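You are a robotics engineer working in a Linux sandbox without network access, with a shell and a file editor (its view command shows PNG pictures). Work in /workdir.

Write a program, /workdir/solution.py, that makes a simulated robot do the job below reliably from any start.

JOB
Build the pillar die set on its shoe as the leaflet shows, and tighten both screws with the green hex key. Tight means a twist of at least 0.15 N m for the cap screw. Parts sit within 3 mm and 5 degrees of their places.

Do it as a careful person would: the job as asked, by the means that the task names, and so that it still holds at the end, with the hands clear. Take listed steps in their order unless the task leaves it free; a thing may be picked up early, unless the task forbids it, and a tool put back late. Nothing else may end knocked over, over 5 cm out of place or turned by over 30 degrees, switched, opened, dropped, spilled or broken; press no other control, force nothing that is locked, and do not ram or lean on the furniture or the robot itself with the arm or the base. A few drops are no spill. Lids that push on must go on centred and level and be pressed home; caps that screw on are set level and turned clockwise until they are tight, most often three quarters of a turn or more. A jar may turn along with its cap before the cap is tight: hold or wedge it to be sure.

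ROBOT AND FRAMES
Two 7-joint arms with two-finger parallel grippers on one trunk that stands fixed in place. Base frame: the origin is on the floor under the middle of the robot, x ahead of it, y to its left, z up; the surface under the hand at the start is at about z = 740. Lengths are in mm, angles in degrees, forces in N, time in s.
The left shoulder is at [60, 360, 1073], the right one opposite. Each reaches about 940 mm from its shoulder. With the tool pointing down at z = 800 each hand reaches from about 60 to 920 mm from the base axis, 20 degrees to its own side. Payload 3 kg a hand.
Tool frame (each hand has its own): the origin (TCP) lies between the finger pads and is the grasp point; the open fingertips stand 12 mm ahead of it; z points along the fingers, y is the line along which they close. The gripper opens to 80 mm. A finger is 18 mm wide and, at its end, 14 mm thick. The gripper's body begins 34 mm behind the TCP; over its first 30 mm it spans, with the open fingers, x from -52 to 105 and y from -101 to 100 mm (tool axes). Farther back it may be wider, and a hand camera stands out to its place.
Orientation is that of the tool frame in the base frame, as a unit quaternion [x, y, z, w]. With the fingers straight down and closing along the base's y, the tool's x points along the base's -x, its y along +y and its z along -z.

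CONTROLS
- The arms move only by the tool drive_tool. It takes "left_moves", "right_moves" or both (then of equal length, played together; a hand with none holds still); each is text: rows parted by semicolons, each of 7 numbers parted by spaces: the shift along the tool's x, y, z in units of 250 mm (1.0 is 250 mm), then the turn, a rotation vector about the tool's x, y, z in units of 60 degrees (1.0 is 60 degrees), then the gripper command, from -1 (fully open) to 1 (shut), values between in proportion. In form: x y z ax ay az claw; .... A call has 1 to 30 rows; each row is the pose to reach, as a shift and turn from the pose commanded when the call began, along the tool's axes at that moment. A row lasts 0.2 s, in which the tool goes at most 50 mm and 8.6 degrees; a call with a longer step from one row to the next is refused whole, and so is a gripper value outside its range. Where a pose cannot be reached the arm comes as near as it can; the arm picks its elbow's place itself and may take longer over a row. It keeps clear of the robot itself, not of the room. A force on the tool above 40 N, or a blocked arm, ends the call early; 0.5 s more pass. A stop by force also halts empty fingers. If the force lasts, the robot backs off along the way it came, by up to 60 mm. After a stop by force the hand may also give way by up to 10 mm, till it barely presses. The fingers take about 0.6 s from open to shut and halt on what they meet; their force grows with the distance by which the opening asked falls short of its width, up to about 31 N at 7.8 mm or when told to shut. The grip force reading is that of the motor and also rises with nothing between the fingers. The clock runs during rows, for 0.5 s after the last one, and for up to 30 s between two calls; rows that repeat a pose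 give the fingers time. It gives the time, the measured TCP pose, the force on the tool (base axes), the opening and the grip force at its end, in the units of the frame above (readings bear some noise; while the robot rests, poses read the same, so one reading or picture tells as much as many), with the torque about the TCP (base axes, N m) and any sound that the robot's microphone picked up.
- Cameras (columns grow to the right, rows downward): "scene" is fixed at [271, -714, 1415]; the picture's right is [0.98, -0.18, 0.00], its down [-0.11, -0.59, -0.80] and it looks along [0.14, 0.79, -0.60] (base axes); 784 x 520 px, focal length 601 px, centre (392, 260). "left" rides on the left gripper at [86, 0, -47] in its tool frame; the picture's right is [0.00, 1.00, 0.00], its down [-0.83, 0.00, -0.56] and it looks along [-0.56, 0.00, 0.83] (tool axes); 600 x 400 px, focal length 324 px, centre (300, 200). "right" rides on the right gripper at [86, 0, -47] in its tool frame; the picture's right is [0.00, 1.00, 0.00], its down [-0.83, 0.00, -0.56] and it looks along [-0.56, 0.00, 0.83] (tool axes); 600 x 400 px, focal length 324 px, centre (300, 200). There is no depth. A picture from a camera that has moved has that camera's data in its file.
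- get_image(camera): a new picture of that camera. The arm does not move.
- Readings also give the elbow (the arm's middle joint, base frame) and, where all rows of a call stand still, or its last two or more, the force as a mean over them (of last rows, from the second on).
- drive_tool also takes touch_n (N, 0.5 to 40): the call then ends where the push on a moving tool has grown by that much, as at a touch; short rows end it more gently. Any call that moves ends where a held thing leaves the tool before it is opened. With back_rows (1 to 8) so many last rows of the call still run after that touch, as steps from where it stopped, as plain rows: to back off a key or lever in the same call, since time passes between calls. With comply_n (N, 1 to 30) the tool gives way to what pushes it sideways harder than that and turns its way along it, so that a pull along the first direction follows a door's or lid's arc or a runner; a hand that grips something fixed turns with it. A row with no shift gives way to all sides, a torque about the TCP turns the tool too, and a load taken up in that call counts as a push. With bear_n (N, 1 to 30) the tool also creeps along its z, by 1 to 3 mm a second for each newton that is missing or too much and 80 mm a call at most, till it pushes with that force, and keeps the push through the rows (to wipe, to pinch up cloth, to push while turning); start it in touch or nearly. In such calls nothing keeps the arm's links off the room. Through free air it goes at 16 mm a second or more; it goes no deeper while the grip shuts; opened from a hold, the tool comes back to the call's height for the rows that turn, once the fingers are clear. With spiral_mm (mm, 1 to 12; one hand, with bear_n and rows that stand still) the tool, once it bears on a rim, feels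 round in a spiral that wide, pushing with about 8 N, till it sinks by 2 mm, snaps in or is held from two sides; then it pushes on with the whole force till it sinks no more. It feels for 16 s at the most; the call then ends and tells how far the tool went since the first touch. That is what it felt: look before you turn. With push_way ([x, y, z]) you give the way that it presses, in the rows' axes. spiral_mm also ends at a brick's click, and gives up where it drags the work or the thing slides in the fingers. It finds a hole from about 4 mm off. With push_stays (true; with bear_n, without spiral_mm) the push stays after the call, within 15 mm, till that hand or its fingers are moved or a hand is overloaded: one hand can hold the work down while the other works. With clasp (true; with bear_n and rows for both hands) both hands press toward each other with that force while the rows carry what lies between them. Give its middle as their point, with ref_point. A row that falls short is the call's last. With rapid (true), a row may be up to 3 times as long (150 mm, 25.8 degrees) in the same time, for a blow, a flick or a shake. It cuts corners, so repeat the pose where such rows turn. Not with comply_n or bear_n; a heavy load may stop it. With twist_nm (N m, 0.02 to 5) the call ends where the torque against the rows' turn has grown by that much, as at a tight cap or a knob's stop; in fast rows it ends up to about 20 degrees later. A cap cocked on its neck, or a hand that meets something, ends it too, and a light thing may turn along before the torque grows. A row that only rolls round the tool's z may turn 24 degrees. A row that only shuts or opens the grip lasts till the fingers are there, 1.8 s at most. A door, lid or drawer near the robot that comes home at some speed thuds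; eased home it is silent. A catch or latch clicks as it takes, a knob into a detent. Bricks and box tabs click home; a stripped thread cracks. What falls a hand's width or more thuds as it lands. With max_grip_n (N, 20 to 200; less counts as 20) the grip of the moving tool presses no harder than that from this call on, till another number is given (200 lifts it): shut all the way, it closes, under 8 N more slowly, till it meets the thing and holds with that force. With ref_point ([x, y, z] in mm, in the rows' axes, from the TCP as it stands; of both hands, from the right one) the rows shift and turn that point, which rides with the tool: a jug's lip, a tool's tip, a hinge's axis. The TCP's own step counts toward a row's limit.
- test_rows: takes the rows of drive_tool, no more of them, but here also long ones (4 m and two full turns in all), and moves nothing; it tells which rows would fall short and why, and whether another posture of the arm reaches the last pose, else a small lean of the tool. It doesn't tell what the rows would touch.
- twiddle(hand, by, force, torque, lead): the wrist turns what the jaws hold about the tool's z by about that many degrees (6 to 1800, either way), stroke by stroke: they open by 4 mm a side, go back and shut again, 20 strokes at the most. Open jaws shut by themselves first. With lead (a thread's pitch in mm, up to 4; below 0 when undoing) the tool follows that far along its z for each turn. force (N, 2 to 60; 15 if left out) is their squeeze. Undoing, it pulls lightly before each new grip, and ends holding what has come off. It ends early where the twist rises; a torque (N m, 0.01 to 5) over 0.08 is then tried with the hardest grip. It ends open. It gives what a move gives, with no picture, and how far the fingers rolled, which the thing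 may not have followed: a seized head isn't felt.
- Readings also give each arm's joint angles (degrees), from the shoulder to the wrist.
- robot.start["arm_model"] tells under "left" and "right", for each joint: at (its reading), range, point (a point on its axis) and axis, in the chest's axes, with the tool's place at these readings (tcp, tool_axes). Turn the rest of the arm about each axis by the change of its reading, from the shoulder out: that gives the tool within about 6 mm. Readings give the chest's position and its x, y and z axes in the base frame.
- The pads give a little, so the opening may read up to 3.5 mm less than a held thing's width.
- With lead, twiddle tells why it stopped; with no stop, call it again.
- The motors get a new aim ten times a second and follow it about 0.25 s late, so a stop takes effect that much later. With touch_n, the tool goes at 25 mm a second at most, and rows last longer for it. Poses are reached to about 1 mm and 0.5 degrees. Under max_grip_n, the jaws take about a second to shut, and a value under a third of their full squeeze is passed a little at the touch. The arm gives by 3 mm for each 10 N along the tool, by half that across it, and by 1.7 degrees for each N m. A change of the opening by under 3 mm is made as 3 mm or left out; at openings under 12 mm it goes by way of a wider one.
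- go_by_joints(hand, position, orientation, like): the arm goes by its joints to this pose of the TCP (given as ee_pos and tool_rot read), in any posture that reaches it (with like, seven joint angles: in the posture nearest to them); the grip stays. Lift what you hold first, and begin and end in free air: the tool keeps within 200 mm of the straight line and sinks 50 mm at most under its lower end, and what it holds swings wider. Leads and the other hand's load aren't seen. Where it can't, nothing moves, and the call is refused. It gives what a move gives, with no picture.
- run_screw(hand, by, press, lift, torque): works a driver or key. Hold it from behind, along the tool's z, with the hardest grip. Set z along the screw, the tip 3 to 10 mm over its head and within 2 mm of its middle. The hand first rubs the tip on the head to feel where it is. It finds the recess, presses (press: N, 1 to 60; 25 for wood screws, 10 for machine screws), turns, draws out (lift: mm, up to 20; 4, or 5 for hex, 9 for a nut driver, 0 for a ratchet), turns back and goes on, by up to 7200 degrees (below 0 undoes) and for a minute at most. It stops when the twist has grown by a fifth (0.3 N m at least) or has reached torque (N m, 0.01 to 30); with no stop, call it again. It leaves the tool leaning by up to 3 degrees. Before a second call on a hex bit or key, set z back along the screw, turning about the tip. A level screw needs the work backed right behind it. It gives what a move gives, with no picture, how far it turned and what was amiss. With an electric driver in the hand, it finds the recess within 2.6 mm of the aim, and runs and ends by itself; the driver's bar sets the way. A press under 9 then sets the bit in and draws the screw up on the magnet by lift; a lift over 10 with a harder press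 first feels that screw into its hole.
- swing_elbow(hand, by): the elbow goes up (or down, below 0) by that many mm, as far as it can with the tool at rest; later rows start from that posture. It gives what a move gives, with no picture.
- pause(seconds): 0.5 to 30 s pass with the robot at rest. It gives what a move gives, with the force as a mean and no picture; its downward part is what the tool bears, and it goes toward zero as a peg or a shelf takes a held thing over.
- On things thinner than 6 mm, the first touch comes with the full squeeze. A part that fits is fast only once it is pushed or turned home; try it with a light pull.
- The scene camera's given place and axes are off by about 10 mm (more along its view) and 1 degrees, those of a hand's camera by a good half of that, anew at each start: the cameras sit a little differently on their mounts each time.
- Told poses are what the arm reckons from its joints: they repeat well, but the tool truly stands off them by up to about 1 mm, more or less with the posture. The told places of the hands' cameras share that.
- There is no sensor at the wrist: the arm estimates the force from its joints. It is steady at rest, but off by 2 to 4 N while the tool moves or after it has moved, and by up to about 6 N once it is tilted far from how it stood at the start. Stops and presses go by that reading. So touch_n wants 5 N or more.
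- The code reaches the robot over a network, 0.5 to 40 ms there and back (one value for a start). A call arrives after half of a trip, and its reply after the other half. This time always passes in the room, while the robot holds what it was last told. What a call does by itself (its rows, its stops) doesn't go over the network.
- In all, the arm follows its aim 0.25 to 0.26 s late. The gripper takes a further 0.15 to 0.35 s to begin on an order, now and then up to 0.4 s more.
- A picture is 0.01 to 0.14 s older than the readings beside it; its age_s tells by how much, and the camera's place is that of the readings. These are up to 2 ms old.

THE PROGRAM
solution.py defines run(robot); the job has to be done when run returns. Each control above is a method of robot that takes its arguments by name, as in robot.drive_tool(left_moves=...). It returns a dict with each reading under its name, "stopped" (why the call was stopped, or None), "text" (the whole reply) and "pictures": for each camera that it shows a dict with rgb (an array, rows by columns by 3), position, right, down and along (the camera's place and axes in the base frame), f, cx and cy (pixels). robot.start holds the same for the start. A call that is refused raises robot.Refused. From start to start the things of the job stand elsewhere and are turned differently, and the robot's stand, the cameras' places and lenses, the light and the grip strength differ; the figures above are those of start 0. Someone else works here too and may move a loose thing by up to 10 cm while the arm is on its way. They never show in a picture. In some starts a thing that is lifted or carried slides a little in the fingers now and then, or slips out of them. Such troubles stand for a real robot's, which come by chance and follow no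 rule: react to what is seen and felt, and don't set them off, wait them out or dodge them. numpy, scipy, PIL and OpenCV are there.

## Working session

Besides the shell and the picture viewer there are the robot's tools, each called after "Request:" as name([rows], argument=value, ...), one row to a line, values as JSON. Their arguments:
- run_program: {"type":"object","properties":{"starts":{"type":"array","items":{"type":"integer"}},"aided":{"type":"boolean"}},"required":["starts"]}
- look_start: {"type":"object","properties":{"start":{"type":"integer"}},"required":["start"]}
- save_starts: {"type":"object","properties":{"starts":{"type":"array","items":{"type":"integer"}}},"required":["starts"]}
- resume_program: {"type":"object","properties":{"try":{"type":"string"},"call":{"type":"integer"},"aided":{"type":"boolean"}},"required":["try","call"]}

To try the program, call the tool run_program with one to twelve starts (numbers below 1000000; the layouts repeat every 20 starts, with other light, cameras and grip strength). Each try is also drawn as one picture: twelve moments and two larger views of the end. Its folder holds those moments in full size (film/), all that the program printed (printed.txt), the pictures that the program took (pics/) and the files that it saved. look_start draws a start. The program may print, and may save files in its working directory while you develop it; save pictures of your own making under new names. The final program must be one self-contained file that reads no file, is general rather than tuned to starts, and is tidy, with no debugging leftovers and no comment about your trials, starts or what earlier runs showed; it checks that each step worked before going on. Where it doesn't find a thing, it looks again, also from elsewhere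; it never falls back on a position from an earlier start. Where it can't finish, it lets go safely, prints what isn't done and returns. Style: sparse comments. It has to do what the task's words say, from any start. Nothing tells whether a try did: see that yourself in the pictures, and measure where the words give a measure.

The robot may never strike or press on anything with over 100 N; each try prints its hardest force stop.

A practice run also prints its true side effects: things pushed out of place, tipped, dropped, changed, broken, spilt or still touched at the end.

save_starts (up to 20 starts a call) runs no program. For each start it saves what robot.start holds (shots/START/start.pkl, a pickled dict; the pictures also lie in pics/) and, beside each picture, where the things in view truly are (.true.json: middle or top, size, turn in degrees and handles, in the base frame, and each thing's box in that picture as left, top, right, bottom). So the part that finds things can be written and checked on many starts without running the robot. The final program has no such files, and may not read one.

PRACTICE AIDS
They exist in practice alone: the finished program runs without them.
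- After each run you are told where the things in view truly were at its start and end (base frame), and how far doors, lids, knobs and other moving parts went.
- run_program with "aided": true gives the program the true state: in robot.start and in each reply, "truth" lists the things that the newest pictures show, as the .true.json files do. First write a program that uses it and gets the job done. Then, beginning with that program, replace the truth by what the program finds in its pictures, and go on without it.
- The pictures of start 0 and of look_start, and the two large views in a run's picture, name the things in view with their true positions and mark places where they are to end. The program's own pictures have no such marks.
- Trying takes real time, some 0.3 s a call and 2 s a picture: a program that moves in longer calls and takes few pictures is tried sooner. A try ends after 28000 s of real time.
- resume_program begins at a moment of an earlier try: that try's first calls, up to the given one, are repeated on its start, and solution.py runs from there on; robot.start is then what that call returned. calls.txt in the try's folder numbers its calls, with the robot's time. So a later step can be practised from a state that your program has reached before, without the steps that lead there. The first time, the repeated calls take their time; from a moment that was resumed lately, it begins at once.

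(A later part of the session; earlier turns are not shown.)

```bash
cd /workdir/dev; cat src/35_arm* src/32_relief* src/42_board* src/12_bench*; cat dbgfind.py lib.py
```

```text
# ---------------------------------------------------------------- one arm

class Trouble(Exception):
    """Something went wrong that another try may mend."""


class Lost(Exception):
    """The job can't go on."""


class Arm:
    """Moves one arm and takes its pictures. Poses are in the bench frame, as this arm reckons it."""

    def __init__(self, robot, side):
        self.robot, self.side = robot, side
        self.sign = 1 if side == 'left' else -1
        self.linkage = Linkage(robot.start['arm_model'][side], pose(robot.start['chest position']))
        self.bench = pose([0, 0, TABLE_HEIGHT - TABLE])
        self.claw, self.load, self.parked, self.bound_for, self.aim = -1.0, None, False, [], np.eye(4)
        self.read(robot.start)
        self.home = self.told
        self.told_lens = inv(self.told) @ camera_pose(robot.start['pictures'][side])
        self.lens, self.gain = self.told_lens, np.ones(3)

    def read(self, reply):
        position, rotation, joints, force, self.width = (
            reply[f'{self.side}_{key}'] for key in ('ee_pos', 'tool_rot', 'joint angles', 'force', 'width'))
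        self.told = pose(position, Rotation.from_quat(rotation).as_matrix())
        self.said, self.torque = reply['text'], reply[self.side + '_wrist_torque'][2]  # dev
        self.joints, self.force = np.array(joints), np.array(force) @ self.bench[:3, :3]
        note(self.side, 't', reply['t'], 'at', self.tool[:3, 3], 'F', self.force, 'w', self.width, 'q', self.joints.round(), reply['stopped'] or '')  # dev
        if self.load and (self.width < 2.5 or 'left the tool' in (reply['stopped'] or '')):
            part, self.load = self.load, None
            part.last = self.tool @ part.in_hand
            raise Trouble(f'the {part.kind.name} slipped out')
        return reply

    @property
    def tool(self):
        return inv(self.bench) @ self.told

    def balls(self, joints=None):
        return apply(inv(self.bench), self.linkage.balls(self.joints if joints is None else joints))

    def postures(self, T):
        return self.linkage.postures(self.bench @ T)

    def follow(self, joints, T):
        """The joint angles after a straight move from these to T; None where it can't be made."""
        start = self.linkage.tool_poses(joints)
        twist = twist_between(start, self.bench @ T)
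        count = int(np.linalg.norm(twist[:3]) / 45) + 1
        for k in range(1, count + 1):
            if joints is not None:
                joints = self.linkage.follow(joints, nudged(start, twist * k / count))
        return joints

    def gripper(self):
        return [(HAND, self.tool)] + [(FINGER, self.tool @ F) for F in finger_poses(self.width + 5.5 * bool(self.load))]

    def rows(self, rows, **options):
        text = ';'.join(' '.join(f'{v:.5f}' for v in row) for row in rows)
        try:
            return self.read(self.robot.drive_tool(**{self.side + '_moves': text}, **options))
        except self.robot.Refused as refusal:
            raise Trouble(f'a move was refused: {refusal}') from refusal

    def steadied(self):
        """The tool's pose, with the scatter of its last arrival halved."""
        mm, degrees = gap(self.tool, self.aim)
        return nudged(self.tool, twist_between(self.tool, self.aim) / 2) if mm < 1.2 and degrees < 0.7 else self.tool

    def move(self, goal, step=40.0, **options):
        """Goes straight to the goal in rows of step mm; gives the reason where it was stopped."""
        while True:
            here, self.aim = self.steadied(), goal
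            d = twist_between(np.eye(4), inv(here) @ goal)
            d[3:] = np.degrees(d[3:])
            n = int(np.ceil(max(np.linalg.norm(d[:3]) / step, np.linalg.norm(d[3:]) / 8, 1)))
            shares = np.arange(1, min(n, 29) + 1) / n
            rows = [[*d[:3] * s / 250, *d[3:] * s / 60, self.claw] for s in [*shares, shares[-1]]]
            stopped = self.rows(rows, **options)['stopped']
            if stopped or n < 30 or gap(self.tool, goal)[0] > np.linalg.norm(d[:3]) - step:
                return stopped

    def shift(self, d, step=40.0, **options):
        return self.move(shifted(self.tool, d), step, **options)

    def roll(self, degrees, step, pivot, **options):
        """Rolls the tool about its z through the pivot. Long rows are allowed only while the TCP hardly moves."""
        step = min(step, max(np.degrees(1.7 / max(np.hypot(*pivot[:2]), 1)), 8.4))
        n = int(max(np.ceil(abs(degrees) / step), 1))
        rows = [[0, 0, 0, 0, 0, degrees * k / n / 60, self.claw] for k in range(1, min(n, 30) + 1)]
        stopped = self.rows(rows, ref_point=pivot.tolist(), **options)['stopped']
        return stopped if stopped or n <= 30 else self.roll(degrees * (n - 30) / n, step, pivot, **options)

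    def feel_for_hole(self, force, radius):
        self.rows([[0] * 6 + [self.claw]] * 2, bear_n=force, spiral_mm=radius, push_way=(-self.tool[2, :3]).tolist())

    def go(self, goal, joints):
        T = self.bench @ goal
        return self.read(self.robot.go_by_joints(
            hand=self.side, position=T[:3, 3].tolist(), like=np.asarray(joints).tolist(),
            orientation=Rotation.from_matrix(T[:3, :3]).as_quat().tolist()))['stopped']

    def jaws(self, width, **options):
        self.claw = float(np.clip(1 - width / 40, -1, 1))
        self.rows([[0] * 6 + [self.claw]], **options)

    def rest(self, seconds=0.5):
        self.read(self.robot.pause(seconds=seconds))

    def view(self, screens=()):
        self.rest()
        picture = self.robot.get_image(camera=self.side)['pictures'][self.side]
        self.told = pose(self.told[:3, 3], (camera_pose(picture) @ inv(self.told_lens))[:3, :3])
        view = View(picture, self.tool @ self.lens, self.gripper()[1:] + list(screens))
        view.arm, view.told = self, self.told
        keep(view, picture)  # dev
        return view

    def aimed(self, target, distance, yaw, pitch):
        """The tool pose that puts the target in the middle of the picture."""
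        R = turn(Z, yaw) @ turn(Y, pitch) @ DOWN
        return shifted(R, target - apply(R @ self.lens, distance * Z))
# ---------------------------------------------------------------- what stands in the way

FINGER_SKIN, HAND_SKIN = skin(FINGER, 4.5), skin(HAND, 11)
HAND_SKIN = HAND_SKIN[HAND_SKIN[:, 2] > -200]


class Relief:
    """The height of everything on the table, on a grid of millimetres."""
    ORIGIN, SIZE = np.array([-450, -750]), (1100, 1500)

    def __init__(self, things):
        self.height = np.full(self.SIZE, TABLE, np.float32)
        self.grown = {}
        for shape, T in things:
            back = inv(T)
            for s in shape.solids:
                corners = apply(T, s.corners())[:, :2] - self.ORIGIN
                (i0, j0), (i1, j1) = np.clip([corners.min(0) - 1, corners.max(0) + 3], 0, self.SIZE).astype(int)
                i, j = np.mgrid[i0:i1, j0:j1]
                enter, leave = s.span(apply(back, np.stack([i + self.ORIGIN[0], j + self.ORIGIN[1], 0 * i + 900], -1)), -back[:3, 2])
                window = self.height[i0:i1, j0:j1]
                np.maximum(window, np.where(enter < leave, 900 - enter, TABLE), out=window)

    def at(self, points, margin=0):
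        """The greatest height within margin of each point; the least for a margin below 0."""
        cell = 1 if margin < 10 else 5
        if margin not in self.grown:
            coarse = cv2.dilate(self.height, np.ones((cell, cell), np.uint8))[::cell, ::cell]
            self.grown[margin] = (cv2.dilate if margin > 0 else cv2.erode)(coarse, disc(abs(margin) / cell))
        grown = self.grown[margin]
        index = np.clip(((points[..., :2] - self.ORIGIN) / cell + 0.5).astype(int), 0, np.array(grown.shape) - 1)
        return grown[index[..., 0], index[..., 1]]

    def headroom(self, points, margin):
        return (points[..., 2] - self.at(points, margin)).min(-1, initial=np.inf)


def disc(radius):
    r = np.arange(-int(radius), int(radius) + 1)
    return (np.hypot(r[:, None], r) <= radius + 0.01).astype(np.uint8)
# ---------------------------------------------------------------- finding the board, calibrating the cameras

def board_in(view):
    """The board's pose in a view from high above, or None."""
    cell, n = 4, 150
    x, y = np.mgrid[-n:n + 1, -n:n + 1] * cell
    points = np.stack([x, y, 0 * x], -1) + view.on_level(view.centre, 0)
    rgb = np.log(view.sample(view.rgb, view.project(points)[0]) + 8)
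    seen = view.shows(points.reshape(-1, 3)).reshape(x.shape)
    blue = rgb[..., 2] - rgb[..., 0]
    blue = np.clip(blue - np.mean(np.percentile(blue[seen], [15, 92])), -0.3, 0.3).astype(np.float32) * seen
    guesses = []
    for yaw in range(-90, 90, 3):
        local = np.abs(apply(turn(Z, -yaw), np.stack([x, y, 0 * x], -1)[55:-55, 55:-55])[..., :2]) - BOARD_HALF
        inside, around = local.max(-1) < 0, np.abs(local.max(-1) - 20) < 20
        response = cv2.filter2D(blue, -1, (inside / inside.sum() - around / around.sum()).astype(np.float32))
        guesses.append((response.max(), yaw, points.reshape(-1, 3)[response.argmax()]))
    _, yaw, middle = max(guesses, key=first)
    fits = [fit_landmark(view, shifted(turn(Z, yaw + flip), middle))[0] for flip in (0, 180)]
    best = max(fits, key=lambda T: support(LANDMARK, T, [view]))
    note('board', yaw, middle, best[:3, 3], [support(LANDMARK, T, [view]) for T in fits])  # dev
    if support(LANDMARK, best, [view]) > 0.4:
        return shifted(turn(Z, heading(best[:3, 0])), best[:3, 3] * [1, 1, 0])


def fit_landmark(view, T):
    fits = (fit(LANDMARK, slide(LANDMARK, T, view, 30), [view], stiffness(20, 3), reaches=(10, 8, 6, 5, 4, 3, 3, 2, 2)),
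            fit(LANDMARK, T, [view], stiffness(20, 3), reaches=(3, 3, 2, 2, 2)))
    return max(fits, key=lambda found: support(LANDMARK, found[0], [view]))


def find_board(cell):
    for arm, x, y in zip(itertools.cycle(cell.arms), (540, 540, 680, 680, 480, 480), (20, -80, 200, -250, 300, -350)):
        cell.park(cell.other(arm))
        for view in cell.look(arm, np.array([[x, y, 0.0]]), [520], pitches=(24, 32)):
            board = board_in(view)
            if board is not None:
                for each in cell.arms:
                    each.bench = each.bench @ board
                return view
    raise Lost('the board was not found')


def calibrate(arm, views):
    """Finds where the arm's camera truly sits and where the board lies, and corrects the views."""
    fits = [(v, *fit_landmark(v, np.eye(4))) for v in views]
    fits = [(v.told, inv(v.camera) @ T, H) for v, T, H in fits if support(LANDMARK, T, [v]) > 0.45]
    if len(fits) < 3:
        return False
    weights = [np.linalg.cholesky(np.linalg.inv(np.linalg.inv(H + 1e-9 * np.eye(6)) + np.linalg.inv(stiffness(0.3, 0.05)))).T
               for _, _, H in fits]

    def unpack(x):
        return arm.told_lens @ nudged(np.eye(4), x[:6]), nudged(arm.bench, x[6:])

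    def misses(x):
        lens, bench = unpack(x)
        each = [W @ twist_between(np.eye(4), inv(bench) @ told @ lens @ seen) for (told, seen, _), W in zip(fits, weights)]
        return np.r_[np.ravel(each), (bench[2, 3] - TABLE_HEIGHT + TABLE) / 0.4, np.degrees(bench[:2, 2]) / 0.3,
                     x[:3] / 8, np.degrees(x[3:6])]

    result = least_squares(misses, np.zeros(12), x_scale=np.repeat([1, 0.01, 1, 0.01], 3), loss='soft_l1', f_scale=2)
    arm.lens, arm.bench = unpack(result.x)
    note('calibrated', arm.side, len(fits), 'of', len(views), result.x[:6] * [1, 1, 1, 57.3, 57.3, 57.3], 'bench', arm.bench[:3, 3], Rotation.from_matrix(arm.bench[:3, :3]).as_rotvec(degrees=True), 'rms', np.sqrt(np.mean(result.fun ** 2)).round(2))  # dev
    for v in views:
        v.relocate()
    return True
# ---------------------------------------------------------------- the bench and the gripper

# The bench frame lies in the middle of the board's top, x toward the racks.
TABLE, TABLE_HEIGHT = -12.0, 740.0
BOARD_HALF = np.array([130.0, 290.0])
SHOE_AT, SHOE_TOP = (-25.0, 0.0), 22.0
RACK_X, RACK_TOP = 102.0, 14.0
DOWEL_Y, PILLAR_Y, KEY_Y = 27.0, 64.0, -262.0


def pair(distance, radius):
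    return (0, distance, radius), (0, -distance, radius)


BOARD = Shape(block(*2 * BOARD_HALF, TABLE, 0),
              block(30.5, 152, 0, RACK_TOP, at=(RACK_X, 205)),
              block(30.5, 168, 0, RACK_TOP, at=(RACK_X, -195),
                    holes=((RACK_X, -125, 6.1), (RACK_X, -167, 3.6), (RACK_X, -205, 3.6))),
              block(24, 24, RACK_TOP, 34.3, at=(RACK_X, KEY_Y)), step=4)
SHOE = Shape(block(91.6, 172, 0, SHOE_TOP, holes=((0, 0, 7.3), *pair(DOWEL_Y, 5.8), *pair(PILLAR_Y, 8.9))))
NEST = Shape(block(112, 116, 0, 9, at=SHOE_AT), block(64, 192, 0, 9, at=SHOE_AT))
LANDMARK = Shape(*BOARD.solids, block(91.6, 172, 0, SHOE_TOP, at=SHOE_AT,
                                      holes=[(x + SHOE_AT[0], y, r) for x, y, r in SHOE.solids[0].holes]), step=4)
LEAFLET = Shape(block(6, 450, 8, 335, at=(3, 0)), step=100)

FINGER = Shape(block(18, 14, -8, 12, at=(0, 7)), block(20, 19, -16, -8, at=(0, 11.5)), block(21, 22, -34, -16, at=(0, 17)))
HAND = Shape(block(42, 203, -70, -34), block(62, 208, -112, -70), block(32, 32, -77, -45, at=(-36, 0)),
             block(60, 16, -108, -62, at=(50, 0)), block(26, 28, -85, -51, at=(87, 0)), block(13, 28, -80, -60, at=(106.5, 0)),
             rod(90, -280, -107))


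def finger_poses(width):
    return pose([0, width / 2, 0]), shifted(turn(Z, 180), [0, -width / 2, 0])
from plan3 import *
def setup(run,label,kind,idx,k=0):
    job=load_state(run,states(run)[label]);sc=job.scene;p=[p for p in sc.parts if p.kind is kind and not p.fitted][k];sc.forget(p)
    allv=load_views(run);vs=[v for v in allv if v.index in idx]
    for v in vs: v.arm.gain=[a for a in job.cell.arms if a.side==v.arm.side][0].gain
    return job,sc,p,vs
def explain(sc,p,vs,middle,reach=(180,180)):
    s=sc.search(vs,p);kind=p.kind
    for seed in s.seeds(kind,middle,reach)[:8]:
        views=s.best_views(seed)
        G=s.guesses(kind,seed,views) if views else []
        rough=sorted((s.refine(kind,T,views[:4]) for T in G),key=first,reverse=True)
        print('seed',seed,[v.index for v in views],len(G),[(round(m,2),T[:3,3].round(),round(angle(T[:3,2],Z))) for m,T in rough[:3]])
    return s
import glob,os,pickle,json,sys,time
_d=os.path.dirname(os.path.abspath(__file__))
for _f in sorted(glob.glob(_d+'/src/*.py'))+[_d+'/hooks.py']: exec(compile(open(_f).read(),_f,'exec'))
OFFLINE=True
def tool_of(r,h): return pose(r[h+'_ee_pos'],Rotation.from_quat(r[h+'_tool_rot']).as_matrix())
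def draw(view,things,scale=2,crop=None,others=(),rot=True):
    im=cv2.resize(view.rgb.astype('u1'),None,fx=scale,fy=scale,interpolation=cv2.INTER_CUBIC)
    for sh,T in things:
        P,uv,n,l,k=view.trace(sh,T,others)
        for u,kk in zip(uv,k):
            cv2.circle(im,tuple(np.round(((u+0.5)*scale-0.5)*16).astype(int)),10,[(0,255,0),(255,0,255),(255,255,0)][kk],-1,cv2.LINE_AA,4)
    if crop is not None:
        c,r=crop;c=(np.array(c)*scale).astype(int);r=int(r*scale)
        im=cv2.copyMakeBorder(im,r,r,r,r,cv2.BORDER_CONSTANT);c=np.clip(c,0,np.array(im.shape[1::-1])-2*r)
        im=im[c[1]:c[1]+2*r,c[0]:c[0]+2*r]
    return np.ascontiguousarray(im[::-1,::-1]) if rot else im
def sheet(ims,cols,out='/tmp/m.png'):
    h=max(i.shape[0] for i in ims);w=max(i.shape[1] for i in ims)
    W=np.zeros((h*((len(ims)+cols-1)//cols),w*cols,3),'u1')
    for k,i in enumerate(ims): W[k//cols*h:k//cols*h+i.shape[0],k%cols*w:k%cols*w+i.shape[1]]=i
    cv2.imwrite(out,W[...,::-1])
def label(im,t,y=14):
    cv2.putText(im,t,(3,y),0,.45,(0,0,0),3);cv2.putText(im,t,(3,y),0,.45,(255,255,255),1);return im
np.set_printoptions(precision=2,suppress=True,linewidth=200)
class FakeArm:
    pass
def load_views(run,recal=True):
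    d=_d+'/../runs/'+run;out=[];cal=pickle.load(open(d+'/cal.pkl','rb')) if recal and os.path.exists(d+'/cal.pkl') else None
    arms={}
    with open(d+'/views.pkl','rb') as f:
        while True:
            try: r=pickle.load(f)
            except EOFError: break
            pic=dict(r['picture']);pic['rgb']=cv2.imdecode(pic['rgb'],1)
            lens,bench=cal[r['side']][:2] if cal else (r['lens'],r['bench'])
            tool=inv(bench)@r['told']
            scr=[(FINGER,tool@F) for F in finger_poses(r['width'])]
            ch=inv(bench)@r['bench']
            scr+=[(s,ch@T) for s,T in zip((HAND,FINGER,FINGER),(r['screens'][-3:] if len(r['screens'])>3 else []) if len(r['screens'])<7 else r['screens'][2:5])]
            v=View(pic,tool@lens,scr);a=arms.setdefault(r['side'],FakeArm());a.side=r['side'];a.lens=lens;a.bench=bench;a.gain=r['gain']
            v.arm=a;v.told=r['told'];v.index=r['index'];v.tool=tool;out.append(v)
    return out
def truth_of(layout):
    T={}
    for f in glob.glob(_d+f'/../shots/{layout%20}/pics/*.true.json'):
        for t in json.load(open(f))['things']: T[(t['name'],tuple(t['centre']))]=t
    o=np.array(max((t for t in T.values() if t['name']=='guide pillar'),key=lambda t:t['centre'][1])['centre'])-[102,262,57]
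    return [(t['name'],np.array(t['centre'])-o,t['tilt'],t['yaw']) for t in T.values()]
```

```bash
cd /workdir/dev; cat src/50_job* src/60_run*
```

```text
# ---------------------------------------------------------------- taking, fitting and putting down

class Fitter:
    def __init__(self, cell, scene):
        self.cell, self.scene = cell, scene

    def hover(self, arm, T, reach):
        self.cell.travel(arm, T, arm.follow(reach.joints, T))

    def grasp(self, part, plan, wary):
        arm, scene, shape = plan.arm, self.scene, part.kind.shape
        arm.jaws(plan.pick.opening)
        self.hover(arm, shifted(plan.pick.tool, 50 * Z), plan.pick)
        views = [arm.view(self.cell.other(arm).gripper())]
        others = [(BOARD, np.eye(4))] + scene.things(part)
        T = fit(shape, plan.pick.part, views, stiffness([2, 2, 0.5], [1.5, 1.5, 4]), others, (7, 5, 4, 3, 2, 2))[0]
        note('sighted', part.kind.name, round(support(shape, T, views, others), 2), twist_between(plan.pick.part, T) * [1, 1, 1, 57.3, 57.3, 57.3], views[0].index)  # dev
        if wary and support(shape, T, views, others) < 0.3 or misfit(part.kind, T, plan.pick.part)[0] > 5:
            scene.forget(part)
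            raise Trouble(f'the {part.kind.name} is not where it was')
        if wary and scene.review(views, part):
            raise Trouble(f'something has moved near the {part.kind.name}')
        goal = T @ inv(plan.pick.part) @ plan.pick.tool
        goal = shifted(goal, (plan.pick.tool[2, 3] - goal[2, 3]) / 2 * Z)
        scene.forget(part)
        stopped = arm.move(shifted(goal, 30 * Z), 15) or arm.move(shifted(goal, 5 * Z), 5, touch_n=7) or arm.move(goal, 1.5, touch_n=6)
        if stopped and arm.tool[2, 3] > goal[2, 3] + 2.5:
            raise Trouble(f'something is in the way at the {part.kind.name}')
        if stopped:
            arm.move(shifted(goal, (arm.tool[2, 3] + 0.5 - goal[2, 3]) * Z))
        arm.jaws(0)
        part.in_hand = inv(arm.tool) @ T
        part.in_hand[1, 3] = inv(plan.grip.tool)[1, 3]
        note('gripped', part.kind.name, 'want', round(plan.grip.width, 1), 'got', arm.width, 'off', twist_between(goal, arm.tool)[:3])  # dev
        arm.load = part
        return -4.5 < arm.width - plan.grip.width < 2.5 and arm.width > 2

    def take(self, part, plan, wary):
        if not self.grasp(part, plan, wary) or plan.arm.shift(22 * Z, 6):
            self.let_go(plan.arm, plan.pick.opening, 0)
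            self.scene.forget(part)
            raise Trouble(f'the {part.kind.name} could not be lifted')

    def let_go(self, arm, opening, rise):
        part, arm.load = arm.load, None
        part.pose = arm.tool @ part.in_hand
        arm.jaws(max(opening, arm.width + 5))
        arm.rest()
        arm.shift(12 * Z, 4)
        arm.shift(rise * Z, 25)

    def watch(self, arm, points, earlier):
        """A view of the points from the other hand, from the side."""
        return self.cell.look(self.cell.other(arm), points, (205, 250, 310), earlier, self.scene.assembly() + arm.gripper(),
                              (-36, -24, -12, 0), partner=arm)

    def gauge(self, arm, views):
        """Measures how the part sits in the hand, and where its guides stand; gives the change in mm and degrees."""
        part, scene = arm.load, self.scene
        shape, around = part.kind.shape, scene.assembly()
        prior = stiffness([2, 0.8, 2], [1, 3, 1], arm.tool)

        def tried(x, z, roll):
            T = arm.tool @ shifted(turn(Y, roll), [x, 0, z]) @ part.in_hand
            T = fit(shape, T, views, prior, around, (8, 6, 4, 3, 2))[0]
            return support(shape, T, views, around), T

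        best = tried(0, 0, 0)
        note('   in hand', round(best[0], 2), twist_between(part.in_hand, inv(arm.tool) @ best[1]) * [1, 1, 1, 57.3, 57.3, 57.3])  # dev
        if best[0] < 0.55:
            others = [tried(*start) for start in itertools.product((-5, 0, 5), (-5, 0, 5, 10), (-24, -10, 0, 10, 24))]
            best = max([(best[0] + 0.07, best[1])] + others, key=first)
        T, = scene.refit(views, [(shape, best[1], prior)])
        note('   gauged', [round(support(shape, T, [v], around), 2) for v in views], twist_between(part.in_hand, inv(arm.tool) @ T) * [1, 1, 1, 57.3, 57.3, 57.3], [round(float(v.camera[:3, 2] @ arm.tool[:3, 1]), 2) for v in views], [int(v.project(T[:3, 3])[1]) for v in views])  # dev
        change = misfit(part.kind, part.in_hand, inv(arm.tool) @ T)
        part.in_hand = inv(arm.tool) @ T
        return change

    def insert(self, step, part, plan):
        arm, scene, cell = plan.arm, self.scene, self.cell
        watcher, release = cell.other(arm), plan.place.part[2, 3]
        spin = inv(way_in(scene, step, release)) @ plan.place.part

        def tool_at(z):
            return way_in(scene, step, z) @ spin @ inv(part.in_hand)

        def height():
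            return (arm.tool @ part.in_hand)[2, 3]

        def both_views():
            return [arm.view()] + [watcher.view(arm.gripper()) for _ in side]

        def measure(views):
            change, tool = self.gauge(arm, views), tool_at(release)
            if gap(tool, plan.place.tool)[1] > 8 and (angle(tool[:3, 2], -Z) > 64 or arm.follow(arm.joints, tool) is None):
                raise Trouble(f'the {step} has turned in the fingers')
            return change

        self.hover(arm, tool_at(step.entry + 20), plan.place)
        arm.bound_for = [plan.place.joints, arm.joints]
        own = [arm.view()]
        mouth = apply(way_in(scene, step, step.entry), part.kind.skin[part.kind.skin[:, 2] < part.kind.bottom + 12])
        side = self.watch(arm, np.vstack([mouth, mouth + 20 * Z])[::3], own)
        change = measure(own + side)
        for attempt in range(4):
            arm.move(tool_at(step.entry + 7), 10, touch_n=8)
            if attempt or max(change) > 2.5:
                measure(both_views())
            arm.move(tool_at(step.entry + 3), 4, touch_n=8)
            room = cell.relief.headroom(apply(tool_at(release), np.vstack([fingers_at(arm.width), HAND_SKIN])), 1)
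            lowest = max(release + max(1.2 - room, 0), step.seat)
            if arm.move(tool_at(lowest), 2.5, touch_n=7) and attempt and height() > lowest + 3:
                note('   stopped at', round(height(), 1))  # dev
                arm.feel_for_hole(9, 4)
                note('   spiralled', arm.said.splitlines()[-4:])  # dev
            note('lowered', step, 'to', round(height(), 1), 'aim', round(lowest, 1), 'F', arm.force, 'off', twist_between(tool_at(height()), arm.tool)[:2])  # dev
            if height() < min(lowest + 3, step.entry - 1) or attempt and height() < step.entry - 6:
                break
        else:
            raise Trouble(f'the {step} does not go in')
        self.let_go(arm, plan.place.opening, step.entry - step.seat + 15)
        views = both_views()
        arm.bound_for = []
        if not self.confirm(step, part, views):
            raise Trouble(f'the {step} is not on its seat')

    def confirm(self, step, part, views, least=0.38):
        """Tells whether the part has come to its seat; takes more views where these leave a doubt."""
        scene, shape, seat = self.scene, part.kind.shape, way_in(self.scene, step, step.seat)
        around, prior = scene.assembly() + [(BOARD, np.eye(4))], stiffness([0.8, 0.8, 2], 1.5)
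        part.last, part.pose = seat, None
        for enough in (0.5, least):
            if enough == least or not views:
                self.cell.relief = Relief([(BOARD, np.eye(4)), (shape, way_in(scene, step, step.entry))] + scene.things())
                views = views + scene.close_views(apply(seat, part.kind.top * Z), 190, 2)
            adjust(views, [], around, [(shape, seat)], (3, 2))
            starts = wobbles(part.kind, seat) + [way_in(scene, step, z) for z in np.arange(step.seat + 3, step.entry + 1, 3)]
            fits = [fit(shape, start, views, prior, around, (3, 3, 2))[0] for start in starts]
            tries = [(support(shape, T, views, around), T) for T in fits]
            merit, T = max(tries, key=lambda tried: tried[0] + 0.07 * is_seated(part.kind, tried[1], seat))
            note('confirm', step, round(merit, 2), T[:3, 3], 'lean', T[:2, 2] * 57.3, 'yaw', round(heading(T[:3, 0]), 1), 'profile', [(int(T[2, 3].round()), round(float(m), 2)) for m, T in tries[:5]])  # dev
            seated = merit > enough and is_seated(part.kind, T, seat)
            if seated and merit < CLEAR:
                seated = scene.search(views, part).find(part.kind, seat[:2, 3], (50, 50))[0] < SURE
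            if seated:
                part.pose, = scene.refit(views, [(shape, T, prior)])
                part.fitted, step.part = part is not scene.key, part
                break
        if not seated and merit > CLEAR:
            part.pose = T
        scene.update()
        return seated

    def set_down(self, part, plan):
        arm = plan.arm
        self.hover(arm, shifted(plan.place.part @ inv(part.in_hand), 30 * Z), plan.place)
        self.gauge(arm, [arm.view()])
        goal = plan.place.part @ inv(part.in_hand)
        goal = shifted(goal, Z * max(0.6 - apply(goal, fingers_at(plan.place.opening))[:, 2].min(), 0))
        if arm.move(shifted(goal, 4 * Z), 5, touch_n=7) or arm.move(goal, 1.5, touch_n=6):
            arm.shift(0.6 * Z)
        self.let_go(arm, plan.place.opening, 40)
        self.scene.forget(part)

    def push(self, part, arm, start, stroke):
        note('PUSH', part.kind.name, arm.side, start[:3, 3], stroke)  # dev
        arm.jaws(0)
        self.cell.travel(arm, shifted(start, 40 * Z))
        if not (arm.move(shifted(start, 15 * Z), 10) or arm.move(start, 2.5, touch_n=7)):
            arm.move(shifted(start, stroke), 4, touch_n=10)
            arm.move(shifted(arm.tool, -4 * unit(stroke)))
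            part.pose = shifted(part.pose, stroke)
        arm.shift(50 * Z, 15)
        arm.jaws(80)
        self.scene.forget(part)

    def move_past_key(self, step, part):
        """The far hand holds the hex key up out of the way while the near one moves the part to open ground."""
        scene, key, plan = self.scene, self.scene.key, None
        stands = alike(KEY, key.pose)
        hold = plan_move(self.cell, scene.relief(key), stands, grips(KEY), stands, np.zeros(len(stands)), 20,
                         spared=self.cell.nearer(part.pose[:3, 3]))
        if hold:
            note('HOLD KEY', show(hold))  # dev
            hold.place = hold.pick
            self.take(key, hold, False)
            try:
                self.cell.park(hold.arm)
                if plan := plan_setting_down(scene, step, part, HOPELESS):
                    note('PLAN past key', show(plan))  # dev
                    self.take(part, plan, False)
                    self.set_down(part, plan)
            finally:
                self.insert(HOLDER, key, hold)
        return plan is not None

    def free(self, step, part):
        """Gets a part out of a place where no grip has room."""
        key = self.scene.key
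        by_key = part is not key and key.pose is not None and gap(key.pose, part.pose)[0] < 150
        if push := plan_push(self.scene, part):
            self.push(part, *push)
        elif not (by_key and self.move_past_key(step, part)):
            raise Lost(f'there is no room to take the {part.kind.name}')

    def square_up(self, step):
        """Draws the screwed-up plates back to the middle, where the tightening has pushed them round."""
        scene, plate = self.scene, step.part
        home = shifted(scene.shoe, (plate.pose[2, 3] - scene.shoe[2, 3]) * Z)
        for _ in range(3):
            note('SQUARE', misfit(plate.kind, plate.pose, home), [(p.kind.name[-6:], p.pose[:3, 3]) for p in scene.parts if p.kind in (BUSH, TOP_PLATE, SCREW)])  # dev
            choice = [grip for grip in grips(plate.kind) if grip.width > 25 and not grip.aside]
            starts, was = alike(plate.kind, plate.pose), plate.pose
            plan = plan_move(self.cell, scene.relief(plate), starts, choice, starts, np.zeros(len(starts)), 14)
            if plan is None or max(misfit(plate.kind, was, home)) < 1.4:
                return
            try:
                gripped = self.grasp(plate, plan, False)
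                back = turn(Z, 90 - (heading(was[:3, 0]) - heading(home[:3, 0]) + 90) % 180)
                change = shifted(back, home[:3, 3] - apply(back, was[:3, 3]))
                if gripped:
                    plan.arm.move(change @ plan.arm.tool, 0.7, touch_n=12)
                    for part in scene.parts:
                        if part.fitted and part.kind in (TOP_PLATE, PUNCH, SCREW):
                            part.pose = change @ part.pose
                    was = change @ was
                self.let_go(plan.arm, plan.pick.opening, 40)
            except Trouble as trouble:
                note('TROUBLE', trouble)  # dev
                self.recover()
            plate.pose, plate.fitted = was, True
            scene.update()
            if views := scene.close_views(was[:3, 3], 200, 2):
                scene.refit(views)
                scene.verify(plate, views)

    def recover(self):
        """Brings both hands up into free air, empty."""
        for arm in self.cell.arms:
            arm.bound_for = []
            points = np.vstack([fingers_at(arm.width)] + ([apply(arm.load.in_hand, arm.load.kind.skin)] if arm.load else []))
            room = self.cell.relief.headroom(apply(arm.tool, points), 10)
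            with contextlib.suppress(Trouble):
                if room < 60:
                    arm.shift(min(60 - room, 120) * Z, 10)
        for arm in self.cell.arms:
            for _ in range(3):
                with contextlib.suppress(Trouble):
                    if arm.load and (plan := plan_getting_rid(self.scene, arm)):
                        self.set_down(arm.load, plan)
            if arm.load:
                raise Lost(f'there is no place to put the {arm.load.kind.name} down')

    def build(self, step):
        self.cell.mishaps = []
        for attempt in range(12):
            plan, lifted = None, False
            try:
                parts = self.scene.loose_ones(step.kind)
                choice = plan_step(self.scene, step, parts)
                if choice is None:
                    self.free(step, parts[attempt % len(parts)])
                    continue
                part, plan, fits = choice
                note('PLAN', step, part.pose[:3, 3], angle(part.pose[:3, 2], Z).round(), 'fit' if fits else 'SET DOWN', show(plan))  # dev
                self.take(part, plan, attempt < 3)
                lifted = True
                if fits:
                    return self.insert(step, part, plan)
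                self.set_down(part, plan)
            except Trouble as trouble:
                note('TROUBLE', trouble)  # dev
                fell = lifted and fits and part.pose is None and plan.arm.load is None and plan.arm.claw > 0.9
                if plan and not fell:
                    self.cell.mishaps.append((plan.arm, plan.place.tool if lifted else plan.pick.tool))
                self.recover()
                if fell and gap(part.last, way_in(self.scene, step, step.seat))[0] < 150 and self.confirm(step, part, [], 0.45):
                    return
                if len(self.cell.mishaps) > 6:
                    break
        raise Lost(f'the {step} would not go in')
# ---------------------------------------------------------------- the job

class Job:
    def __init__(self, robot):
        self.cell = Cell(robot)
        self.scene = Scene(self.cell)
        self.steps = leaflet_steps()
        self.fitter = Fitter(self.cell, self.scene)
        self.driver = Screwdriver(self.fitter)

    def carry_out(self):
        if not RESUME:  # dev
            self.scene.set_up()  # dev
        self.scene.set_up()  # final
        for step in self.steps:
            if step.part:  # dev
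                continue  # dev
            checkpoint(self, str(step))  # dev
            self.fitter.build(step)
        checkpoint(self, 'built')  # dev
        self.driver.tighten(*self.steps[-2:])
        checkpoint(self, 'tight')  # dev
        self.fitter.square_up(self.steps[-3])

    def undone(self):
        missing = [f'fitting the {step}' for step in self.steps if step.part is None or not step.part.fitted]
        missing += [f'tightening the {step}' for step in self.steps if step.kind is SCREW and not step.tight]
        return missing + ['putting the hex key back'] * (self.scene.key.last is not None and not self.driver.key_is_home())


def run(robot):
    job = Job(robot)  # final
    job = started(robot)  # dev
    setbacks = Trouble, Lost, robot.Refused
    try:
        job.carry_out()
    except Exception as setback:
        note(_tb.format_exc())  # dev
        print(f'Stopped: {setback}.')
        with contextlib.suppress(*setbacks):
            job.fitter.recover()
    with contextlib.suppress(*setbacks):
        job.cell.withdraw()
    print('Not done: ' + ', '.join(job.undone()) + '.' if job.undone() else 'The die set is built and both screws are tight.')
```

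```bash
cd /workdir/dev; cat plan3.py st.py lg.sh; ls ../runs/025_start148; grep -n -E 'spot (cap )?screw|TROUBLE|absent' ../runs/025_start148/log.txt | head -50 | cut -c1-200
```

```text
from st import *
import re
def states(run):
    out={}
    for l in open(f'../runs/{run}/log.txt'):
        m=re.search(r'CHECKPOINT (\d+) (.*)',l)
        if m: out[m[2].strip()]=int(m[1])
    return out
def chain(job,st,p,tag,n=5):
    sc=job.scene;lines=[];t0=time.time()
    for k in range(n):
        res=plan_step(sc,st,[p])
        if res is None:
            push=plan_push(sc,p)
            if not push: lines.append('NONE');break
            lines.append('PUSH %s'%push[2].round());p.pose=shifted(p.pose,push[2]);p.pose=p.kind.tidy(Search([],[],sc.relief(p)).levelled(p.kind,p.pose,60));sc.update();continue
        _,pl,final=res
        lines.append(('fit' if final else 'SET')+show(pl))
        if final: break
        p.pose=p.kind.tidy(Search([],[],sc.relief(p)).levelled(p.kind,pl.place.part,60));sc.update()
    ok=lines[-1].startswith('fit')
    print('OK ' if ok else 'BAD',tag,len(lines),'%.0fs'%(time.time()-t0),[l[:7] for l in lines] if ok and not os.environ.get('V') else '\n      '.join(['']+lines),flush=True)
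    return ok
if __name__=='__main__':
    run=sys.argv[1];S=states(run);rng=np.random.default_rng(int(os.environ.get('SEED',0)))
    for k in map(int,sys.argv[2:]):
        name=str(leaflet_steps()[k])
        for ri in range(len(leaflet_steps()[k].kind.rests)):
          for rep in range(int(os.environ.get('REP',1))):
            job=load_state(run,S[name]);sc=job.scene;st=job.steps[k]
            p=[p for p in sc.parts if p.kind is st.kind and not p.fitted][0];rel=sc.relief(p);rest=st.kind.rests[ri]
            while True:
                T=shifted(turn(Z,rng.uniform(0,360))@grounded(st.kind,rest),[rng.uniform(-200,150),rng.uniform(-340,340),0])
                pts=apply(T,st.kind.skin);h=rel.at(pts,2);g=rel.at(pts,-2)
                if np.ptp(np.r_[h,g])<0.5 and h.max()<1: break
            p.pose=shifted(T,h.max()*Z);sc.update()
            chain(job,st,p,'%s rest %s at %s'%(name[:12],rest[2,:3].round(2),p.pose[:3,3].round()))
from lib import *
class FR:
    class Refused(Exception): pass
    def __init__(s,start): s.start=start
def load_state(run,call):
    st=pickle.load(open(f'../runs/{run}/state_{call:04d}.pkl','rb'))
    return restored(FR(st['start']),st)
#!/bin/bash
# lg.sh run [pattern]
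grep -vE ' (left|right) t |picture|travel|adjust cams|racked|calibrated| board | leaflet ' /workdir/runs/$1/log.txt | sed -E 's/array//g; s/ +/ /g; s/\[ /[/g; s/ \]/]/g' | grep -E "${2:-.}" | cut -c1-${3:-230}
calls.txt
film
film.png
log.txt
pics
printed.txt
sketch.pkl
solution.py
state_0060.pkl
state_0213.pkl
state_0258.pkl
state_0299.pkl
state_0342.pkl
state_0385.pkl
state_0434.pkl
state_0491.pkl
views.pkl
104: 130.9 c60 spot cap screw 0.8 (array([137.62,  90.28,  -6.52]), 82.2) [1, 2, 3, 4, 5, 6, 7, 8, 9, 10, 11, 12, 13, 14, 15, 16, 17, 18]
105: 132.9 c60 spot cap screw 0 None [1, 2, 3, 4, 5, 6, 7, 8, 9, 10, 11, 12, 13, 14, 15, 16, 17, 18]
130: 167.7 c76 spot cap screw 0.32 (array([-218.07,  151.02,   -9.46]), 87.2) [19, 20, 21, 22, 23]
153: 195.9 c92 spot cap screw 0.3 (array([-226.77,  142.15,   -4.58]), 110.7) [19, 20, 21, 22, 23, 24, 25, 26, 27, 28]
162: 210.2 c98 spot cap screw 0.32 (array([-218.9 ,  232.9 ,  -11.11]), 87.6) [29, 30]
171: 223.1 c104 spot cap screw 0.51 (array([307.69, 620.62,  -5.32]), 90.5) [31, 32]
236: 285.6 c147 spot cap screw 0.43 (array([312.43, 606.83,  -5.57]), 92.0) [33]
245: 297.7 c153 spot cap screw 0.85 (array([-135.06, -234.09,    0.61]), 44.2) [34, 35]
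251: 303.8 c156 TROUBLE the left arm was stopped on its way
257: 308.4 c159 TROUBLE the left arm was stopped on its way
263: 312.6 c162 TROUBLE the left arm was stopped on its way
630: 877.2 c388 TROUBLE the left arm was stopped on its way
707: 983.4 c437 TROUBLE the left arm was stopped on its way
714: 990.0 c441 TROUBLE the left arm was stopped on its way
720: 994.2 c444 TROUBLE the left arm was stopped on its way
726: 998.8 c447 TROUBLE the left arm was stopped on its way
732:1002.7 c450 TROUBLE the left arm was stopped on its way
738:1006.7 c453 TROUBLE the left arm was stopped on its way
804:1168.0 c494 TROUBLE the left arm was stopped on its way
811:1222.2 c498 TROUBLE the left arm was stopped on its way
817:1277.6 c501 TROUBLE the left arm was stopped on its way
823:1338.7 c504 TROUBLE the left arm was stopped on its way
829:1390.1 c507 TROUBLE the left arm was stopped on its way
835:1448.7 c510 TROUBLE the left arm was stopped on its way
841:1510.8 c513 TROUBLE the left arm was stopped on its way
```

```bash
cd /workdir/dev; for s in 140 141 143 145 146 147 154 157 158; do echo == $s; ./lg.sh 025_start$s 'TROUBLE|NO WAY|PUSH|STUCK|SET DOWN|HOLD' 150; done
```

```text
== 140
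1475.5 c500 PLAN cap screw on the left [122.54 -114.93 5.48] 82.0 SET DOWN 14.9 r g4.0 w13 pick 5.7 4/ 95 o21 place 9.2 4/-150 [-18 -201 5] t82
1632.8 c567 PLAN cap screw on the right [110.89 110.85 5.46] 82.0 SET DOWN 14.0 r g4.9 w29 pick 5.1 0/ 130 o43 place 8.9 0/ 142 [17 233 5] t82
== 141
 324.9 c129 TROUBLE the die plate is not where it was
1096.3 c391 NO WAY right [26.2 52.7 14.9 59.6 24.9 98.6 -129.1] [-179.94 279.78 56.26] [69. 55.38 2.74 76.82 -54.85 46.95 -73.13] 2
1465.9 c507 PLAN cap screw on the left [-20.11 -301.36 -6.52] 82.0 SET DOWN 15.8 r g7.3 w 9 pick 7.3 0/ 90 o23 place 8.5 -0/ 98 [-55 -248 5] t82
1635.0 c573 HOLD KEY 2.0 l g0.6 w16 pick 1.3 18/-179 o30 place 0.7 18/-179 [102 -262 66] t0
1843.7 c636 PLAN cap screw on the right [17.28 -203.78 5.49] 82.0 SET DOWN 13.4 r g2.8 w13 pick 4.3 -8/ -60 o27 place 9.1 -8/ 120 [0 -233 5] t82
1885.5 c648 TROUBLE the cap screw slipped out
== 143
1414.9 c482 PLAN cap screw on the left [73.2 -137.75 5.5] 82.0 SET DOWN 11.7 r g2.4 w13 pick 2.7 10/ 173 o27 place 9.0 10/-150 [-18 -201 5] t82
1558.5 c544 PLAN cap screw on the right [139.74 58.96 -1.01] 115.0 SET DOWN 15.2 l g3.4 w13 pick 3.8 1/ 14 o27 place 11.4 -26/ 60 [17 233 6] t88
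1743.6 c617 TROUBLE the hex key slipped out
1772.5 c626 PLAN hex key [49.9 -215.12 50.53] 180.0 SET DOWN 13.7 l g1.7 w70 pick 4.3 48/-168 o80 place 9.5 -30/ -90 [-26 -231 18] t102
3614.4 c866 STUCK [-0.2 -2.1 -6.4]
3850.7 c924 NO WAY left [27.1 22.6 7.5 109.4 -4.7 48.2 -52.4] [-41.5 -35.21 230.82] [42.88 25.07 3.09 98.32 -34.23 70.2 -58.5] 1
== 145
 414.6 c151 PLAN die button [-120.36 314.37 -1.32] 90.0 SET DOWN 9.4 r g0.7 w22 pick 1.6 -24/ 93 o36 place 7.8 48/ 90 [-88 247 13] t18
1432.8 c468 TROUBLE the punch slipped out
1645.8 c543 PLAN cap screw on the left [52.3 -134.05 5.48] 82.0 SET DOWN 13.8 r g4.8 w30 pick 4.9 0/ 150 o44 place 9.0 0/ 102 [-10 -222 5] t82
1803.2 c609 PLAN cap screw on the right [-71.8 -122.71 5.48] 82.0 SET DOWN 16.8 r g6.1 w15 pick 7.4 26/ -80 o29 place 9.4 26/ 62 [-66 -195 5] t82
2038.5 c684 TROUBLE the hex key slipped out
2284.8 c754 PLAN hex key [430.25 -157.56 -4.] 90.0 SET DOWN 14.1 r g5.9 w16 pick 6.6 -26/ 70 o30 place 7.5 -26/ 150 [17 -234 8] t90
2425.4 c796 NO WAY right [-8.5 7.4 -5.5 156.1 90.7 46.1 22.8] [101.96 -270.5 156.75] [-9.95 12.78 -2.1 130.38 50.59 59.73 -137.32] 2
2429.4 c798 NO WAY right [-8.5 7.4 -5.5 156.1 90.7 46.1 22.8] [101.96 -270.5 156.75] [-9.95 12.78 -2.1 130.38 50.59 59.73 -137.32] 1
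== 146
 301.6 c130 NO WAY right [-95.8 -97.8 70.8 94. 78.7 125.8 118.8] [-134.04 208.56 64.61] [50.26 30.81 14.4 117.92 -30.54 34.32 -119.03] 2
1419.9 c505 PLAN cap screw on the left [-14.98 -160.68 5.5] 82.0 SET DOWN 11.4 r g2.4 w13 pick 2.5 -2/ 90 o27 place 8.8 -2/-150 [-50 -166 5] t82
1582.5 c576 PLAN cap screw on the right [136.95 -173.07 -0.92] 113.0 SET DOWN 19.8 r g6.2 w15 pick 7.5 0/ 20 o23 place 12.3 0/-155 [-30 -220 11] t113
1609.4 c588 TROUBLE the cap screw could not be lifted
1653.4 c612 PLAN cap screw on the right [140.04 -178.06 -6.53] 82.0 SET DOWN 21.0 r g5.6 w29 pick 10.3 26/ 0 o37 place 10.7 26/ 138 [-2 -246 5] t82
== 147
 308.4 c128 NO WAY right [-99. -98.6 67.8 95.2 81.8 130.8 119.] [-126.94 303.8 62.26] [63.18 59.56 12.83 65.44 -24.23 55.6 -163.97] 2
 435.2 c168 TROUBLE the die button slipped out
1568.5 c534 PLAN cap screw on the left [-33.52 -252.04 5.47] 82.0 SET DOWN 13.7 r g3.7 w 7 pick 5.0 -2/ 62 o21 place 8.7 -2/-150 [-24 -241 5] t82
1740.1 c596 PLAN cap screw on the right [-60.62 -305.29 -6.52] 82.0 SET DOWN 14.6 r g6.0 w30 pick 6.2 0/ 80 o44 place 8.4 0/ -6 [-61 -248 5] t82
2168.2 c700 TROUBLE the hex key has slid in the fingers
3142.3 c815 STUCK [0.7 -1.5 -4.]
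3740.0 c886 STUCK [0.3 -1.19 -4.]
== 154
 285.4 c126 NO WAY right [-98. -98.8 68.7 95.5 81.7 129.7 118.9] [-133.47 206.28 65.04] [58.04 40.02 10.71 102.84 -32.1 31.53 -33.23] 2
 285.8 c126 NO WAY right [-98. -98.8 68.7 95.5 81.7 129.7 118.9] [-133.47 206.28 65.04] [58.04 40.02 10.71 102.84 -32.1 31.53 -33.23] 1
1102.7 c377 PLAN guide bush on the right [-146.69 322.43 1.64] 98.0 SET DOWN 7.9 r g0.8 w24 pick 1.5 -10/ 122 o38 place 6.4 -10/ 60 [-88 247 14] t98
1544.0 c536 NO WAY left [23.2 2.7 14.6 136.9 5.4 46.1 33.4] [-107.95 -241.87 66.69] [64.13 52.78 10.07 77.6 -36.05 90.42 -27.31] 2
1544.3 c537 NO WAY left [23.2 2.7 14.6 136.9 5.4 46.1 33.4] [-107.95 -241.87 66.69] [64.13 52.78 10.07 77.6 -36.05 90.42 -27.31] 1
1549.4 c540 NO WAY left [-1. -14.5 -18. 132.6 -4.9 61.5 -16.1] [-107.95 -241.87 66.69] [64.13 52.78 10.07 77.6 -36.05 90.42 -27.31] 0
1549.4 c540 TROUBLE the left arm has no way there
1555.6 c542 NO WAY left [-1. -14.6 -17.9 132.6 -5. 61.5 -16.] [-107.95 -241.87 66.69] [64.13 52.78 10.07 77.6 -36.05 90.42 -27.31] 2
1555.8 c543 NO WAY left [-1. -14.6 -17.9 132.6 -5. 61.5 -16.] [-107.95 -241.87 66.69] [64.13 52.78 10.07 77.6 -36.05 90.42 -27.31] 1
1558.0 c546 NO WAY left [-1. -14.6 -17.9 132.6 -5. 61.5 -16.] [-107.95 -241.87 66.69] [64.13 52.78 10.07 77.6 -36.05 90.42 -27.31] 0
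1558.0 c546 TROUBLE the left arm has no way there
1560.9 c546 PLAN cap screw on the left [-103.33 -231.3 5.47] 82.0 SET DOWN 11.9 l g2.4 w13 pick 2.9 -2/-114 o27 place 8.9 -2/ -90 [-88 -196 5] t82
1706.5 c611 PLAN cap screw on the right [38.49 -131.5 5.49] 82.0 SET DOWN 15.9 r g6.1 w28 pick 6.5 8/ 96 o42 place 9.3 8/ 120 [-18 -201 5] t82
3899.6 c979 TROUBLE the cap screw on the left does not tighten
4604.7 c1112 TROUBLE the hex key has slid in the fingers
== 157
1431.9 c470 NO WAY right [-111.1 -97.6 64.7 77.4 75.2 138.8 118.8] [-83.21 -272.16 65.99] [36.08 -0.1 -45.6 170.35 0.11 9.7 -57.85] 2
1512.3 c499 PLAN cap screw on the left [1.42 -271.7 5.48] 82.0 SET DOWN 13.6 r g4.5 w14 pick 4.7 0/ -20 o28 place 9.0 -0/ 81 [-77 -248 5] t82
== 158
3046.5 c730 STUCK [1.2 -0.01 -4.4]
```

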